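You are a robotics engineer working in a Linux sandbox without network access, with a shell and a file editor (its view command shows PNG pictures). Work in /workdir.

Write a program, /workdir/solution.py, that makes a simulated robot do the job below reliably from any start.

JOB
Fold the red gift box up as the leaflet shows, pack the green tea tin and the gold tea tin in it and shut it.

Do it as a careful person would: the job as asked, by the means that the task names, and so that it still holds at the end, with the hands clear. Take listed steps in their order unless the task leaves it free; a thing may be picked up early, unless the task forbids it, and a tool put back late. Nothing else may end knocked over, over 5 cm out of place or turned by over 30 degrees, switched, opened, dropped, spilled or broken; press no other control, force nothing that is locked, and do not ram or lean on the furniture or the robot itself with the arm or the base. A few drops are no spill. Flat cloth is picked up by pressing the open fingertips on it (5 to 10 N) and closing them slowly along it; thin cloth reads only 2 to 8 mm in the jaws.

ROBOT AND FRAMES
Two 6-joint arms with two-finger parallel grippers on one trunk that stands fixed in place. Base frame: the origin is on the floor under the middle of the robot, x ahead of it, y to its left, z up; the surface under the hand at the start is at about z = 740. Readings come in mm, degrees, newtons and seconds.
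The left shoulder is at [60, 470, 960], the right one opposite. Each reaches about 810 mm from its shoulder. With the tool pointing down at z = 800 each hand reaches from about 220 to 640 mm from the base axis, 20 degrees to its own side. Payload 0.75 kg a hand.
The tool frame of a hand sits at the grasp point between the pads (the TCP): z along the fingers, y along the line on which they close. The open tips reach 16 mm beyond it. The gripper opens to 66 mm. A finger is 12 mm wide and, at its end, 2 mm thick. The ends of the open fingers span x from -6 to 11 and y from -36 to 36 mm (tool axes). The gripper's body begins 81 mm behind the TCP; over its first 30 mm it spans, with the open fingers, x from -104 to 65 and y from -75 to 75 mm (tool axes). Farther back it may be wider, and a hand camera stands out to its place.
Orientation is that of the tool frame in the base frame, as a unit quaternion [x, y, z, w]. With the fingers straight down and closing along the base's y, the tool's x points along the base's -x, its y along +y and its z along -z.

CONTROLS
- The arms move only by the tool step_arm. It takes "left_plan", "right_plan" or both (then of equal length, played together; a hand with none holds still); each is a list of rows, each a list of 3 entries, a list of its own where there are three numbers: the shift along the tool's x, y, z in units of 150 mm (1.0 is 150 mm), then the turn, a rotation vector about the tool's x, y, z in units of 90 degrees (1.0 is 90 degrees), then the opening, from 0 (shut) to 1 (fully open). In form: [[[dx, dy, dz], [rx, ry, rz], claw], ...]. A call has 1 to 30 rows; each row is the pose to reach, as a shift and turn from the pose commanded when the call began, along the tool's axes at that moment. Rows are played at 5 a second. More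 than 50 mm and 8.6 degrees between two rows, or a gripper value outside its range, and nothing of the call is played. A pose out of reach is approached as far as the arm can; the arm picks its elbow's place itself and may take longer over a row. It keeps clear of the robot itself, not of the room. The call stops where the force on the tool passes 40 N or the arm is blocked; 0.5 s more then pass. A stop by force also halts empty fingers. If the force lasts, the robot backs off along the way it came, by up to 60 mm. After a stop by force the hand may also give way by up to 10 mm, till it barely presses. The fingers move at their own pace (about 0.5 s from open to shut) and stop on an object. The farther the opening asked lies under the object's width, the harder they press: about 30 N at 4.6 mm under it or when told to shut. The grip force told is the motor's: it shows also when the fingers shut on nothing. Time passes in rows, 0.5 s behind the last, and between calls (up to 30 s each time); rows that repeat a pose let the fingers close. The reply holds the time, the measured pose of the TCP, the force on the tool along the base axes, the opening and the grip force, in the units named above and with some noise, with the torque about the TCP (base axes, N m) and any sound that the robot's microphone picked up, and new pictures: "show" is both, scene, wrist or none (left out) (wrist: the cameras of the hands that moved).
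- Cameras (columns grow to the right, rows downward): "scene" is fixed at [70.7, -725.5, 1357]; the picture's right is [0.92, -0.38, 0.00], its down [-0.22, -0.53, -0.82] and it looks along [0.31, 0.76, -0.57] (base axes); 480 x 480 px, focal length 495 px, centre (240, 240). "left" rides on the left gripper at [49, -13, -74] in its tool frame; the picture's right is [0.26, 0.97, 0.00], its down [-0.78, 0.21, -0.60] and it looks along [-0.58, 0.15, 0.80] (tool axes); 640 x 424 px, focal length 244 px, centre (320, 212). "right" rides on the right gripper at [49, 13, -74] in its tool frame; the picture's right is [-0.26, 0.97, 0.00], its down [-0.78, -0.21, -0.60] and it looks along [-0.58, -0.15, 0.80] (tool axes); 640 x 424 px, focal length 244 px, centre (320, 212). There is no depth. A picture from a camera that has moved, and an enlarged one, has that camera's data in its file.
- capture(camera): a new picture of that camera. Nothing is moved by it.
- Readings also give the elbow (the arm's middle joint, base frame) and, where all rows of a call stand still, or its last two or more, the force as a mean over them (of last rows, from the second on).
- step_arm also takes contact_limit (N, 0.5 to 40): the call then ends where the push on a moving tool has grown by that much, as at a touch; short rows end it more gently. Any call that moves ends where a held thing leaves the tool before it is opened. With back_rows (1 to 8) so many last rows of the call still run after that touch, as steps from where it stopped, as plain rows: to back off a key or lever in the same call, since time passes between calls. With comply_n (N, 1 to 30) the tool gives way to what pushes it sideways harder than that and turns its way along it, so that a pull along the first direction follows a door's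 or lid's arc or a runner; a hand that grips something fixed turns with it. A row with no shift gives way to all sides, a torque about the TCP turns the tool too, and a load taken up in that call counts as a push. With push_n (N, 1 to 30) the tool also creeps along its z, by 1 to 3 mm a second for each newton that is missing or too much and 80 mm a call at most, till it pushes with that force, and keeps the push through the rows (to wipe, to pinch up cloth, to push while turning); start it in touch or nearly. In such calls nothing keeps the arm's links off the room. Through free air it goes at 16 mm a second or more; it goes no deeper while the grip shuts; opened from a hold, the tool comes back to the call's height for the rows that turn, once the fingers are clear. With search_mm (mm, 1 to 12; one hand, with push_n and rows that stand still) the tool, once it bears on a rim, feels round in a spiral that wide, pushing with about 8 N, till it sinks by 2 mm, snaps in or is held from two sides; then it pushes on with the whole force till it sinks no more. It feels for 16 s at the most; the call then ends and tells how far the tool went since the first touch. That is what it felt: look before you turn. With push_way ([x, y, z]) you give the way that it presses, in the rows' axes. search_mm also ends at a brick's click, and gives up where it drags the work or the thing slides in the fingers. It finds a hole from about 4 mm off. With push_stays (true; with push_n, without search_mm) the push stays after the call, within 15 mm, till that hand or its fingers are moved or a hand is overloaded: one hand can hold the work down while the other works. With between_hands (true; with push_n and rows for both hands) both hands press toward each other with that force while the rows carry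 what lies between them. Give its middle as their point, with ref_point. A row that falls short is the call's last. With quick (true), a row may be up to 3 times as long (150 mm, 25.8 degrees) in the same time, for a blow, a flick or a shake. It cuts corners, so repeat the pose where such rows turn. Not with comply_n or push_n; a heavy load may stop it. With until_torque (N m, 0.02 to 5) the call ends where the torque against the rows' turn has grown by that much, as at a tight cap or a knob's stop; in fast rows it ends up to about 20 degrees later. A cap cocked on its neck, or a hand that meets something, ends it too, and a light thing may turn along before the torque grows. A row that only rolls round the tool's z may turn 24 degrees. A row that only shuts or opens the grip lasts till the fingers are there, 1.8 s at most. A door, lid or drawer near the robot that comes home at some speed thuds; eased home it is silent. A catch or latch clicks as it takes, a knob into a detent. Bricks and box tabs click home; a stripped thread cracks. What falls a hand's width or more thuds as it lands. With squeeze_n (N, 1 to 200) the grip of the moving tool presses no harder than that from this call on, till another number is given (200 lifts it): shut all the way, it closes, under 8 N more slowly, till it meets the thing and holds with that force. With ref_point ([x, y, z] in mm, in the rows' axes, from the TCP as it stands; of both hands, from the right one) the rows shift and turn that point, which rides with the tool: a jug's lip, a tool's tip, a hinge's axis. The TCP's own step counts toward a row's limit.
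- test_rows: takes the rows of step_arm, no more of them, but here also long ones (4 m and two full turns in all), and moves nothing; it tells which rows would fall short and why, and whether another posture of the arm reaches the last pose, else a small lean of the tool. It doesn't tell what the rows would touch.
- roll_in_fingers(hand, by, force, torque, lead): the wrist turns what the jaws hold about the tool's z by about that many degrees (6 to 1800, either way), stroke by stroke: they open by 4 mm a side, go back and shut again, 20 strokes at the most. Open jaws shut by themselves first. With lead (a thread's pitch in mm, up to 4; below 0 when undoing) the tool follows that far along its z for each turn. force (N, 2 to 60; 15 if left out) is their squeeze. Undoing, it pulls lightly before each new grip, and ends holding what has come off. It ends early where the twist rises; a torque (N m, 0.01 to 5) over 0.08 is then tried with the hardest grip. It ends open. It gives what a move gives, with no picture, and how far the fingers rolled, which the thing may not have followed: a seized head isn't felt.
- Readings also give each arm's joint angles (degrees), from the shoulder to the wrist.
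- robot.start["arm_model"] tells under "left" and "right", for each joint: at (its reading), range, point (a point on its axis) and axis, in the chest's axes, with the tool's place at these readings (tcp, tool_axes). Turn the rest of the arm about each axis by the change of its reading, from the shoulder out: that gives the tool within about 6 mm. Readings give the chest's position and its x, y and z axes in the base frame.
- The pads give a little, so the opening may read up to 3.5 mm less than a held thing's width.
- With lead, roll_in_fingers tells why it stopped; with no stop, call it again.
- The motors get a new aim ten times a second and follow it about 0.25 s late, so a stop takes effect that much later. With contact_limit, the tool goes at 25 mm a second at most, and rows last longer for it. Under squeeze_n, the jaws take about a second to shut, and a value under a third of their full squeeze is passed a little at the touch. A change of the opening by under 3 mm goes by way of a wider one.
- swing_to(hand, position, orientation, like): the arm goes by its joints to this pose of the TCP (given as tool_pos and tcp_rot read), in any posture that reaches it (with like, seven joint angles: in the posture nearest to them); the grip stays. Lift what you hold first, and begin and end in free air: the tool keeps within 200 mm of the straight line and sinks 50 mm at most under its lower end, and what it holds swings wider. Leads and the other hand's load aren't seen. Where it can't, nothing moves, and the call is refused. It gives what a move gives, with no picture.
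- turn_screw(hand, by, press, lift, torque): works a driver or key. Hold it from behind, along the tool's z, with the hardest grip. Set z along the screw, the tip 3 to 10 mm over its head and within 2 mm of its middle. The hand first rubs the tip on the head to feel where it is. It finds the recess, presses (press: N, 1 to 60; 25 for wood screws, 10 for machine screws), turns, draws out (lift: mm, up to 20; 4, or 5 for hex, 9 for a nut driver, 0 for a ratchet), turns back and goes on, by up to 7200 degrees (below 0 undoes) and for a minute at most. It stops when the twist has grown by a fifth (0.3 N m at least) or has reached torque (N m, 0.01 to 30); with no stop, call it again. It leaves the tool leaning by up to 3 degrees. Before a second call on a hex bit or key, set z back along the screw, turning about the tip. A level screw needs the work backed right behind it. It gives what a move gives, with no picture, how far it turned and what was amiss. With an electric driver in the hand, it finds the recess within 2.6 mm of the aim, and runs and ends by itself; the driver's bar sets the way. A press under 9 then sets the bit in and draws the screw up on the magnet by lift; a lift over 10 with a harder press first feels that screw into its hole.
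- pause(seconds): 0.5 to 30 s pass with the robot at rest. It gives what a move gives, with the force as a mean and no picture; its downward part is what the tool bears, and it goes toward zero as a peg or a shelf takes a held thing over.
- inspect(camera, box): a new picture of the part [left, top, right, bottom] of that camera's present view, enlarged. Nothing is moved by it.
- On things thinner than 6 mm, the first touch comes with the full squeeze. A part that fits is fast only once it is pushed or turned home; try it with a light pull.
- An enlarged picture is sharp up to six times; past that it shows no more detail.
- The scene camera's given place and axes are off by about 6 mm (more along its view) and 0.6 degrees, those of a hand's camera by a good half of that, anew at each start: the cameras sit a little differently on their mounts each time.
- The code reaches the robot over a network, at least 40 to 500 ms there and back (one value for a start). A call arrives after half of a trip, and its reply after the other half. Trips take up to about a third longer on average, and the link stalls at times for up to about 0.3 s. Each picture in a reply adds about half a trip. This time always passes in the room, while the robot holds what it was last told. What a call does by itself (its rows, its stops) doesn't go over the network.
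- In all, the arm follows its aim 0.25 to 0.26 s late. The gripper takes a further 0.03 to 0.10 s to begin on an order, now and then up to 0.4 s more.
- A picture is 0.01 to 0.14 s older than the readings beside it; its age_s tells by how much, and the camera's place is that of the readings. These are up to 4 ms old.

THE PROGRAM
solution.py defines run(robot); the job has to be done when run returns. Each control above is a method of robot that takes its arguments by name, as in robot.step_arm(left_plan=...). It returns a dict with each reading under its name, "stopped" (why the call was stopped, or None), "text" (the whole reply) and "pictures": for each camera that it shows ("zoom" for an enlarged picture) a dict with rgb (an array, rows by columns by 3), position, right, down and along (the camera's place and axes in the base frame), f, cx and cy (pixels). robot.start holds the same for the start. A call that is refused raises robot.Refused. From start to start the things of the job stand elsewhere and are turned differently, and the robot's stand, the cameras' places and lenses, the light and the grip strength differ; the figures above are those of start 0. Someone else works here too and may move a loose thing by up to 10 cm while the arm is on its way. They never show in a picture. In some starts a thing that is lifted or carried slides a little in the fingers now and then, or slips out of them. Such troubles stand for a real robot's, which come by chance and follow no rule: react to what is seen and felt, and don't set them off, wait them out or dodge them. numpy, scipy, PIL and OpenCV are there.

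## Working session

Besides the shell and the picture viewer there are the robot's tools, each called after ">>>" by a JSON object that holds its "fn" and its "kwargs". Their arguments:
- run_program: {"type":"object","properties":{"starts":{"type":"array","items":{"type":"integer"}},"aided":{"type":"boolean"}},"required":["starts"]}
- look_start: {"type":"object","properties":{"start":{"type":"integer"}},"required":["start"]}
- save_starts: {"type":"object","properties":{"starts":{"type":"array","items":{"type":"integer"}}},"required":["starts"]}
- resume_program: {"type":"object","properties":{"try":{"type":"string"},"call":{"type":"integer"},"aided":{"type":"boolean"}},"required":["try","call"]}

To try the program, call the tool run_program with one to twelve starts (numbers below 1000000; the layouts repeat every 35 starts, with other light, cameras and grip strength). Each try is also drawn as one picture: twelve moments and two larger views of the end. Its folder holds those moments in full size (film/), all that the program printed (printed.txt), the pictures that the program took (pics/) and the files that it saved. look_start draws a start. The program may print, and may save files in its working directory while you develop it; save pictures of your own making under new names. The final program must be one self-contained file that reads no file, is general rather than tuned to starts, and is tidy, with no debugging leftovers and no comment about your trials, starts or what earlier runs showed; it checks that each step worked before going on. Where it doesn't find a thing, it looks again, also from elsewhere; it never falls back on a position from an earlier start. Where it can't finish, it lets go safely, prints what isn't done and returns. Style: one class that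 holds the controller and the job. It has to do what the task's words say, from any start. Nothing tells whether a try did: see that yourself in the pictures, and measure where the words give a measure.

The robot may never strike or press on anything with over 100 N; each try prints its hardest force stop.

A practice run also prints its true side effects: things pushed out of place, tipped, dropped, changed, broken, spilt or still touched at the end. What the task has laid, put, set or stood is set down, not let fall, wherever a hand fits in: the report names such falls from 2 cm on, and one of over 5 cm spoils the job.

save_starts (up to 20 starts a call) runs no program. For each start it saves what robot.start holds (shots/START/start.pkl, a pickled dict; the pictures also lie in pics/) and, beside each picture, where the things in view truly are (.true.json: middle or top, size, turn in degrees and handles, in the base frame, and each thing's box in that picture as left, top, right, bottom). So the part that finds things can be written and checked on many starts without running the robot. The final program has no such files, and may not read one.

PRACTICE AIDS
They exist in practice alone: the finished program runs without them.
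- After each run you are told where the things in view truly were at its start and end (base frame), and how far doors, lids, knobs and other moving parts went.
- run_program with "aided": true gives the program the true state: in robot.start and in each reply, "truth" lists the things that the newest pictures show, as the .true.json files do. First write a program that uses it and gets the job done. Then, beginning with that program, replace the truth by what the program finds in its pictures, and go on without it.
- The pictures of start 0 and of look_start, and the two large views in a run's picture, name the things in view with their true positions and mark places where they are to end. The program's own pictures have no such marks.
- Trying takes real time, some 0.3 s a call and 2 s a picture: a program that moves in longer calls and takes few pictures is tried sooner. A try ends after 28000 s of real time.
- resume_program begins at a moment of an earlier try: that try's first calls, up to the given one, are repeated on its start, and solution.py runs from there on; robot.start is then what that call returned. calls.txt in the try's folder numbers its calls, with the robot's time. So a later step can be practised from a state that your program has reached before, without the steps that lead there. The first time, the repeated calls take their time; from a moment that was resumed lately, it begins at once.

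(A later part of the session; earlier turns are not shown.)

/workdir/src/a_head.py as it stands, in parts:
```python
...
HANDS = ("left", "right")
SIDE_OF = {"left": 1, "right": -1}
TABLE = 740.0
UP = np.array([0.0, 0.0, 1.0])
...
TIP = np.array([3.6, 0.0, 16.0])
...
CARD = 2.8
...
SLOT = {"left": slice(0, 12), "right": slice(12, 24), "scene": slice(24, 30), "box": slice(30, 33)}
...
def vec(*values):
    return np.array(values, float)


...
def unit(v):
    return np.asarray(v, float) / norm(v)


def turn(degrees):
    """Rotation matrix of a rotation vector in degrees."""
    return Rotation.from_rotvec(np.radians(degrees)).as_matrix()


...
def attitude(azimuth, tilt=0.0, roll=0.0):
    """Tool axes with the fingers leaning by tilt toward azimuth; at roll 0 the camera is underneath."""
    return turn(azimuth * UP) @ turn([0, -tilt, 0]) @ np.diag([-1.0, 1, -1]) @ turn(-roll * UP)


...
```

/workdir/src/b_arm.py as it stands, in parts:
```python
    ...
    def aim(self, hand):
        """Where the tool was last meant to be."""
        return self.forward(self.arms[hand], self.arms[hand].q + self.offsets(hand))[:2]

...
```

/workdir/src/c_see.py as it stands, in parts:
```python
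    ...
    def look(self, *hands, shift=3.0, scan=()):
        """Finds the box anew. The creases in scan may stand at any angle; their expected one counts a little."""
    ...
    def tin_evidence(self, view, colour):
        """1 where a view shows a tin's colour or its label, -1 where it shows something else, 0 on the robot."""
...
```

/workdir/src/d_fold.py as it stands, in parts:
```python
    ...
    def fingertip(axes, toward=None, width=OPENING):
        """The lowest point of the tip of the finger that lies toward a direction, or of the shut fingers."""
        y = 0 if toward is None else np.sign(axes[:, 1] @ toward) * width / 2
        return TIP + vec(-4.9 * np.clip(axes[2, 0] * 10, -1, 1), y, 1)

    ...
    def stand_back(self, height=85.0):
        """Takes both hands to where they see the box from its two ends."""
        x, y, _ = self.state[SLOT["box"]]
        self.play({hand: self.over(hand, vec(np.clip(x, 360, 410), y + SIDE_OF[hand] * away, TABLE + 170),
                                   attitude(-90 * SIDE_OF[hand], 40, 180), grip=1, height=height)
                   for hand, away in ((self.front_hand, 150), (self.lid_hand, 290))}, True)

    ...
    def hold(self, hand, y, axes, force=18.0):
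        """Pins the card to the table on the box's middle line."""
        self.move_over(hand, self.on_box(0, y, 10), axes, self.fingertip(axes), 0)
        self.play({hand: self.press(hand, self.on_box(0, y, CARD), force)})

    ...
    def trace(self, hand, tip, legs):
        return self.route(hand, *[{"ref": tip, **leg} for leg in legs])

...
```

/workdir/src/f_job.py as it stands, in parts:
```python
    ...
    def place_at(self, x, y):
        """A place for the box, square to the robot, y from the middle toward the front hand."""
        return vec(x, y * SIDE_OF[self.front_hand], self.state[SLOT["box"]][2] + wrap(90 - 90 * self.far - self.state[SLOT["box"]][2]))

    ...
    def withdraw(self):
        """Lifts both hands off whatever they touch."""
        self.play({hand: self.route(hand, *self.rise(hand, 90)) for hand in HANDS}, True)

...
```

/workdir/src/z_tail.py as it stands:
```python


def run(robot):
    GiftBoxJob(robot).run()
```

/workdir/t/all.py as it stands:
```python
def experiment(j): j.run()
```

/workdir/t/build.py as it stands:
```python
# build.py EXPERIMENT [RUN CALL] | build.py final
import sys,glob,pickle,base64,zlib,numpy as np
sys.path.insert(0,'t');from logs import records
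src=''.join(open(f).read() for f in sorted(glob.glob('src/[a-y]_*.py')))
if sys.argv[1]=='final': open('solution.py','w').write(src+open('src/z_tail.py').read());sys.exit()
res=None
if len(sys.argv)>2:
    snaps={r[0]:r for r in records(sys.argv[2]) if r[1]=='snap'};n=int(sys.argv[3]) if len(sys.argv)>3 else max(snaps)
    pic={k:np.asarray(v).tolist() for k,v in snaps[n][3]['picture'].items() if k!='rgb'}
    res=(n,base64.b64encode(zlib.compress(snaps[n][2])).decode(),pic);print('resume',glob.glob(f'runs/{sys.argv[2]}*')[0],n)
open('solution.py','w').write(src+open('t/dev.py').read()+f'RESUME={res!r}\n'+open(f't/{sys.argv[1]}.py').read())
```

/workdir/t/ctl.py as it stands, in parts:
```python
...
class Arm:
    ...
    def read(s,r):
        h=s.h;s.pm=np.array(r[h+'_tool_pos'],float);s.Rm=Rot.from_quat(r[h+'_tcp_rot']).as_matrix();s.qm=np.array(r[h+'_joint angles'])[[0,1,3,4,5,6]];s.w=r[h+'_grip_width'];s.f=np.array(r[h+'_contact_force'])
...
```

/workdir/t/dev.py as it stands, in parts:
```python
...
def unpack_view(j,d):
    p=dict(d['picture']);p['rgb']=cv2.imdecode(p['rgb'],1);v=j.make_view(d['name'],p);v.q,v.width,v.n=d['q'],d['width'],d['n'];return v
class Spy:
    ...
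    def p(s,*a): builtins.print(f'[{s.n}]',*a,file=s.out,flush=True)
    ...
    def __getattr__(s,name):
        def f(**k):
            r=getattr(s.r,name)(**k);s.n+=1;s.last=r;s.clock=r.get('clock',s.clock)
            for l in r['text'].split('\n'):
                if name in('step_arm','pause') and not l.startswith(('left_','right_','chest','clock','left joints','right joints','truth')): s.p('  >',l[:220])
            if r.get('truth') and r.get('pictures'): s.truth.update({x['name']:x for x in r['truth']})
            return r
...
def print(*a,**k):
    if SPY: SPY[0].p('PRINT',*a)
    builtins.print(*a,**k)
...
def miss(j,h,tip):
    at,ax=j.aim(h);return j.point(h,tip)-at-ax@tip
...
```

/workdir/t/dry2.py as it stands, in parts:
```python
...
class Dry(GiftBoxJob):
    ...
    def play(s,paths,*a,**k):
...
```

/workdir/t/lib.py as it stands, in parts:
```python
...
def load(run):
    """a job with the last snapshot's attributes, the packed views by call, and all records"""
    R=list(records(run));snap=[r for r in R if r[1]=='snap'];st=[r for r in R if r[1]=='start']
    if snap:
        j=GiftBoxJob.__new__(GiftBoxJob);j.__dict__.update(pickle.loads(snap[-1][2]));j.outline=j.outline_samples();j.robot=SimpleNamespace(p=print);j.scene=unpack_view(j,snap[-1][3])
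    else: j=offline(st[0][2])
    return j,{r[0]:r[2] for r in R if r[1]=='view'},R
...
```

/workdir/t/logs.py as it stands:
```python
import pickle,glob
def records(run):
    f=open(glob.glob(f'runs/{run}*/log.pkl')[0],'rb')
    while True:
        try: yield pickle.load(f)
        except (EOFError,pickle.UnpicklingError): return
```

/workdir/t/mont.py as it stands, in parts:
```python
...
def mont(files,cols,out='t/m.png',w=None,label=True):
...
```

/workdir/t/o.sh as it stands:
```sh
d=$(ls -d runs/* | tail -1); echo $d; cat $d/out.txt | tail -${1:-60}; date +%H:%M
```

```bash
cd /workdir && sed -i "s/not l.startswith(('left_'/not l.startswith(('stops so far','left_'/" t/dev.py && python3 - <<'E'
import sys,glob,json,cv2,pickle;sys.path.insert(0,'t');from mont import mont;from logs import records
ims=[]
for r in records('053_start4'):
    if r[1]=='view' and r[0] in(202,204,214,218,219,220):
        im=cv2.imdecode(r[2]['picture']['rgb'],1);cv2.putText(im,f'{r[0]}',(3,22),0,.8,(0,255,255),2);ims.append(im)
st=pickle.load(open('shots/32/start.pkl','rb'));ims+=[p['rgb'] for p in st['pictures'].values()]
mont(ims,3,w=500)
for L in range(35):
    T={x['name']:x for f in glob.glob(f'shots/{L}/pics/*.true.json') for x in (lambda d:d if isinstance(d,list) else d.get('things',[]))(json.load(open(f)))}
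    o={k:(v.get('centre'),v.get('size'),v.get('yaw')) for k,v in T.items() if 'red gift' not in k and 'tin' not in k}
    if o: print(L,o)
E
```

```text
12 {'green ticket': ([415.0, -660.0, 766.0], [46.0, 3.0, 41.0], -90.0), 'front sign': ([335.0, -625.0, 764.0], [120.0, 4.0, 36.0], -90.0), 'orange ticket': ([415.0, -590.0, 766.0], [46.0, 3.0, 41.0], -90.0), 'pink ticket': ([495.0, -660.0, 766.0], [46.0, 3.0, 41.0], -90.0), 'dotted back panel': ([470.0, -520.0, 812.0], [262.0, 3.0, 132.0], 0.0), 'purple ticket': ([495.0, -590.0, 766.0], [46.0, 3.0, 41.0], -90.0)}
32 {'gift box leaflet': ([613.0, 9.0, 873.0], [420.0, 193.0, 265.0], -88.0)}
```

View /workdir/t/m.png

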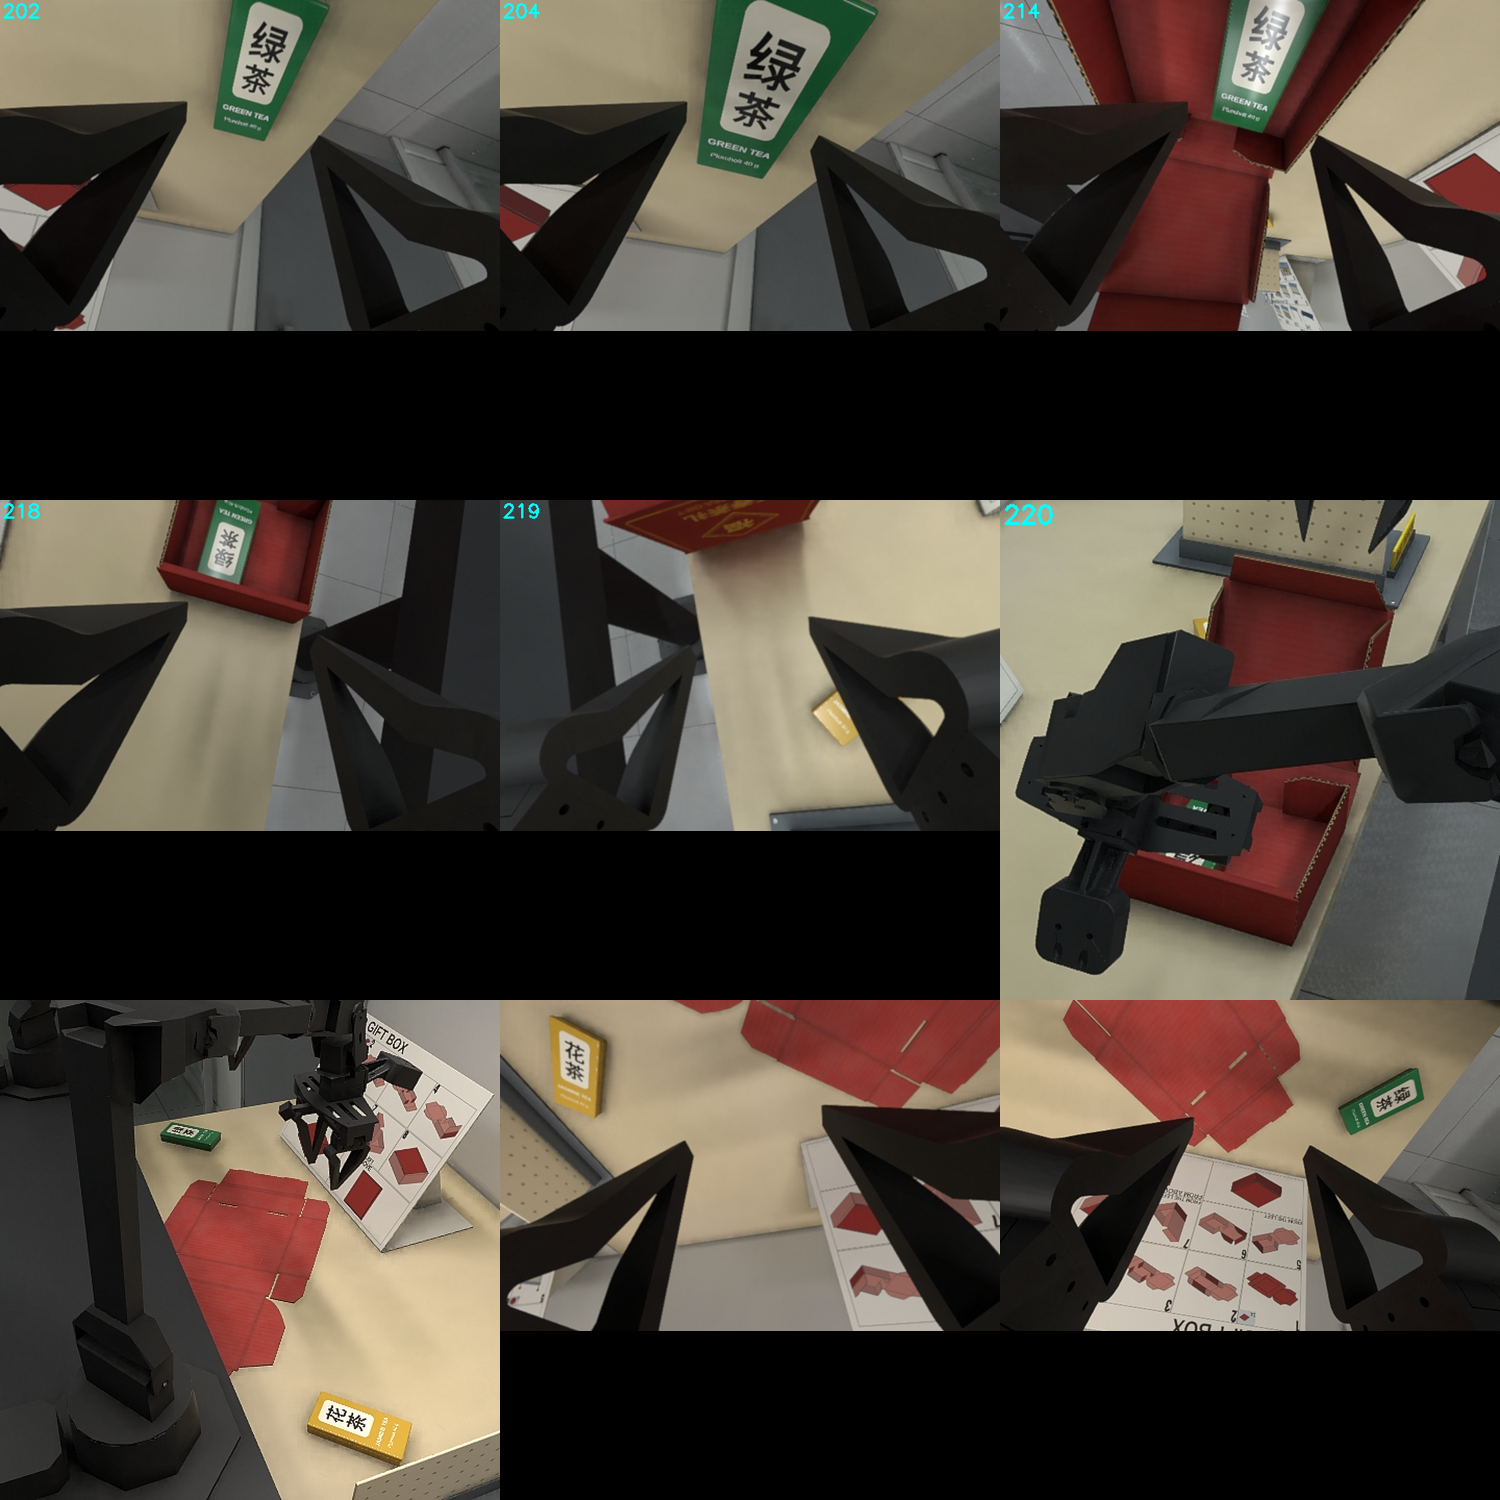

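```bash
cd /workdir
cat > t/x31.py <<'E'
def drag(j,place,N,ff,lean,ys=(-110,110)):
    start=j.state[SLOT['box']].copy();grips=dict(zip((j.front_hand,j.lid_hand),ys))
    def spot(y,part):
        x0,y0,yaw=start+part*(place-start);return turn(yaw*UP)@vec(0,y,0)+vec(x0,y0,TABLE+CARD)
    for h,y in grips.items(): j.hold(h,y,attitude(-90*SIDE_OF[h],lean),N)
    j.robot.p('DRAG',N,ff,lean,start,place)
    def show(tag):
        j.robot.p(tag,*[x for h in grips for x in(h,miss(j,h,TIP),vec(*j.robot.last[h+'_contact_force']))])
    show('pressed')
    for a in(0,.25,.5,.75):
        j.play({h:j.trace(h,j.fingertip(j.aim(h)[1]),[dict(to=spot(y,p),push=-N*UP+ff*N*unit(spot(y,p)-spot(y,p-.01)),speed=8) for p in np.linspace(a,a+.25,4)[1:]]) for h,y in grips.items()});show(a)
    j.state[SLOT['box']]=place
    j.stand_back();j.look(*HANDS,shift=10)
def experiment(j):
    A=j.state[SLOT['box']].copy();B=j.place_at(400,70)
    for k,(N,ff,lean) in enumerate([(12,0,20),(5,0,20),(5,.5,20),(8,.5,20)]):
        try: drag(j,(B,A)[k%2],N,ff,lean)
        except Failure as e: j.robot.p(e);j.withdraw();j.stand_back();j.look(*HANDS,shift=10)
E
python3 t/build.py x31 053_start0 22
```

```text
resume runs/053_start0 22
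```

>>> {"fn": "resume_program", "kwargs": {"try": "053_start0", "call": 22, "aided": true}}

```text
start 0: the program ran to its end; ended at 189 s after 58 calls; force stops 0; side effects: none; picture: runs/054_start0/film.png
truly, at the start (base frame, mm): red gift box middle [465.0, 137.0, 741.0], turned 146.0 degrees; green tea tin middle [336.0, 382.0, 750.0], turned -30.0 degrees; red gift box inside top [464.0, 136.0, 743.0], turned 146.0 degrees; gold tea tin middle [461.0, -327.0, 750.0], turned 148.0 degrees; red gift box right front ear middle [432.0, 289.0, 741.0], turned to -0.0 degrees (shut 90.0, open 0.0); red gift box wall top middle [542.0, 251.0, 741.0], turned to -0.0 degrees (shut 90.0, open 0.0); red gift box inner wall middle [559.0, 276.0, 741.0], turned to -0.0 degrees (shut 90.0, open 0.0); red gift box front wall middle [525.0, 227.0, 741.0], turned to -0.0 degrees (shut 90.0, open 0.0); red gift box lid middle [346.0, -38.0, 741.0], turned to 0.0 degrees (shut 90.0, open 0.0); red gift box lid flap middle [291.0, -119.0, 741.0], turned to 0.0 degrees (shut 90.0, open 0.0); red gift box right side middle [371.0, 200.0, 741.0], turned to -0.0 degrees (shut 90.0, open 0.0); red gift box left lid wing middle [429.0, -98.0, 741.0], turned to 0.0 degrees (shut 90.0, open 0.0); red gift box right lid wing middle [259.0, 17.0, 741.0], turned to 0.0 degrees (shut 90.0, open 0.0); red gift box back wall middle [404.0, 47.0, 741.0], turned to -0.0 degrees (shut 90.0, open 0.0); red gift box left back ear middle [498.0, -15.0, 741.0], turned to 0.0 degrees (shut 90.0, open 0.0); red gift box left front ear middle [619.0, 163.0, 741.0], turned to -0.0 degrees (shut 90.0, open 0.0)
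truly, at the end (base frame, mm): red gift box middle [464.0, 134.0, 742.0], turned 149.0 degrees; green tea tin middle [336.0, 382.0, 750.0], turned -30.0 degrees; red gift box inside top [463.0, 133.0, 743.0], turned 149.0 degrees; gold tea tin middle [460.0, -354.0, 750.0], turned 148.0 degrees; red gift box right front ear middle [424.0, 285.0, 742.0], turned to 0.0 degrees (shut 90.0, open 0.0); red gift box left lid wing middle [439.0, -103.0, 742.0], turned to 0.1 degrees (shut 90.0, open 0.0); red gift box lid flap middle [302.0, -130.0, 741.0], turned to -0.0 degrees (shut 90.0, open 0.0); red gift box right side middle [367.0, 193.0, 742.0], turned to 0.1 degrees (shut 90.0, open 0.0); red gift box lid middle [353.0, -46.0, 741.0], turned to 0.0 degrees (shut 90.0, open 0.0); red gift box front wall middle [520.0, 226.0, 742.0], turned to -0.0 degrees (shut 90.0, open 0.0); red gift box wall top middle [536.0, 252.0, 742.0], turned to 0.5 degrees (shut 90.0, open 0.0); red gift box inner wall middle [551.0, 277.0, 742.0], turned to -0.0 degrees (shut 90.0, open 0.0); red gift box left back ear middle [504.0, -17.0, 742.0], turned to 0.1 degrees (shut 90.0, open 0.0); red gift box back wall middle [407.0, 42.0, 741.0], turned to -0.0 degrees (shut 90.0, open 0.0); red gift box right back ear middle [311.0, 101.0, 742.0], turned to 0.1 degrees (shut 90.0, open 0.0); red gift box right lid wing middle [264.0, 4.0, 742.0], turned to 0.1 degrees (shut 90.0, open 0.0)
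truly, parts that move: red gift box right front ear turns from 90 (shut) to 0 (open) degrees: -0 at the start, -0 to -0 on the way, 0 at the end; red gift box wall top turns from 90 (shut) to 0 (open) degrees: -0 at the start, -0 to 0.5 on the way, 0.5 at the end; red gift box inner wall turns from 90 (shut) to 0 (open) degrees: -0 at the start, -0 to -0 on the way, -0 at the end; red gift box front wall turns from 90 (shut) to 0 (open) degrees: -0 at the start, -0 to -0 on the way, -0 at the end; red gift box lid turns from 90 (shut) to 0 (open) degrees: 0 at the start, 0 to 0.1 on the way, 0 at the end; red gift box lid flap turns from 90 (shut) to 0 (open) degrees: 0 at the start, 0 to 0 on the way, -0 at the end; red gift box right side turns from 90 (shut) to 0 (open) degrees: -0 at the start, -0 to 0.1 on the way, 0.1 at the end; red gift box left lid wing turns from 90 (shut) to 0 (open) degrees: 0 at the start, 0 to 0.1 on the way, 0.1 at the end
```

```bash
cd /workdir && sh t/o.sh
```

```text
runs/054_start0
[26] DRAG 12 0 20 [464.8 135.5 145.9] [400.  70. 180.]
[26] pressed left [-0.7  1.4 -1.2] [-4.3  0.4 14.5] right [ 0.7 -2.5 -0.9] [-7.3 -9.1 16.6]
[27] 0 left [ 2.9  5.1 -0.7] [16.9 -4.8  0.7] right [-2.5  0.8 -0.5] [ 9.9 15.9  5.1]
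[28] 0.25 left [ 4.6  6.8 -0.7] [15.5 -2.7  2. ] right [-3.4  0.5 -0.5] [ 8.6 14.4  3.7]
[29] 0.5 left [ 5.4  7.2 -0.4] [15.8 -2.2  0.1] right [-3.3  1.2 -0.4] [4.  8.1 5.2]
[30] 0.75 left [ 5.9  6.6 -0.6] [13.2 -2.6  1.6] right [-2.9 -0.9 -0.6] [ 8.1 11.   3.2]
[35]    T [414.0, 87.0, 168.0, 0]  | err [ 1.2 -1.1  0.3] 
[41] DRAG 5 0 20 [415.2  85.9 168.3] [464.8 135.5 145.9]
[41] pressed left [-1.  -0.2 -0.8] [-0.7 -0.1 11.1] right [-0.  -1.7 -0.6] [ 0.1 -1.2 11.2]
[42] 0 left [-5.4 -2.8 -1. ] [-16.4   3.8  11. ] right [ 4.2 -4.7 -0.3] [ -6.5 -10.    9. ]
[43] 0.25 left [-6.3 -4.  -0.8] [-16.9   3.4  11.5] right [ 5.9 -4.7 -0.5] [ -5.4 -11.3   9.5]
[44] 0.5 left [-4.7 -3.1 -0.8] [-15.3   3.7  10.1] right [ 5.2 -6.1 -0.4] [ -9.3 -16.2   9.9]
[45] 0.75 left [-4.7 -1.4 -0.6] [-16.7   4.   10. ] right [ 5.8 -5.8 -0.6] [-11.2 -17.6  11. ]
[50]    T [463.0, 130.0, 150.0, 0]  | err [ 0.1 -1.3  0.2] 
[56] DRAG 5 0.5 20 [463.1 128.7 150.2] [400.  70. 180.]
[56] pressed left [ 0.9  1.1 -1. ] [ 4.  -0.1 12.3] right [ 0.4 -0.8 -0.4] [-0.8 -1.4 11.9]
[57] 0 left [-0.7  1.4 -0.4] [15.5 -3.8 -1.8] right [ 1.5 -4.4  0. ] [ 9.4 14.1 -1.1]
[58] 0.25 left [-0.1  1.7 -0.2] [13.7 -4.7 -3.1] right [ 1.3 -2.2 -0. ] [ 9.3 11.4 -0.3]
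[59] 0.5 left [-0.4  1.9 -0.4] [12.4 -2.7 -1.8] right [ 1.  -2.4 -0.2] [ 8.5 10.6 -0.3]
[60] 0.75 left [ 0.5  0.8 -0.1] [12.  -3.4 -1.6] right [ 1.6 -2.9 -0. ] [ 7.   8.8 -1.3]
[65]    T [422.0, 88.0, 167.0, 0]  | err [ 0.2 -1.5 -0.2] 
[71] DRAG 8 0.5 20 [422.2  86.5 166.8] [464.8 135.5 145.9]
[71] pressed left [-0.7 -0.6 -0.8] [ 2.2 -0.5 10.8] right [ 0.4 -1.5 -0.4] [-4.  -6.6 14.8]
[72] 0 left [-0.   1.1 -0.6] [-13.9   3.8  11.4] right [ 1.5 -0.6 -0.1] [ -8.1 -14.4  10.6]
[73] 0.25 left [-0.2  1.8 -0.8] [-16.2   3.7  13.5] right [ 2.  -0.8 -0.3] [ -9.8 -16.7  11.5]
[74] 0.5 left [-0.3  1.5 -0.8] [-15.4   4.3  13.5] right [ 3.2 -2.  -0.4] [ -9.6 -17.1  12.8]
[75] 0.75 left [-0.3  1.6 -0.8] [-16.8   4.4  12.6] right [ 3.4 -2.2 -0.1] [-10.5 -16.7  12.1]
[80]    T [464.0, 134.0, 149.0, 0]  | err [ 0.4 -1.2 -0.4] 
[80] SNAP end t=188
[80] cpu 9.205320977
21:22
```

```bash
cd /workdir && cat > t/b.py <<'E'
exec(open('t/lib.py').read())
j,V,R=load('053_start4');ims=[]
for n in(214,218,222,228,230,232):
    v=unpack_view(j,V[n]);r,g,b=np.log(v.rgb+8).transpose(2,0,1)
    e=j.tin_evidence(v,'green')
    ims+=[v.picture['rgb'],cv2.applyColorMap(np.clip((g-r+.2)*400,0,255).astype('u1'),cv2.COLORMAP_JET)[...,::-1],np.dstack([(e*127+128).astype('u1')]*3)]
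mont(ims,6,w=300)
E
python3 t/b.py
```

```text
(no output)
```

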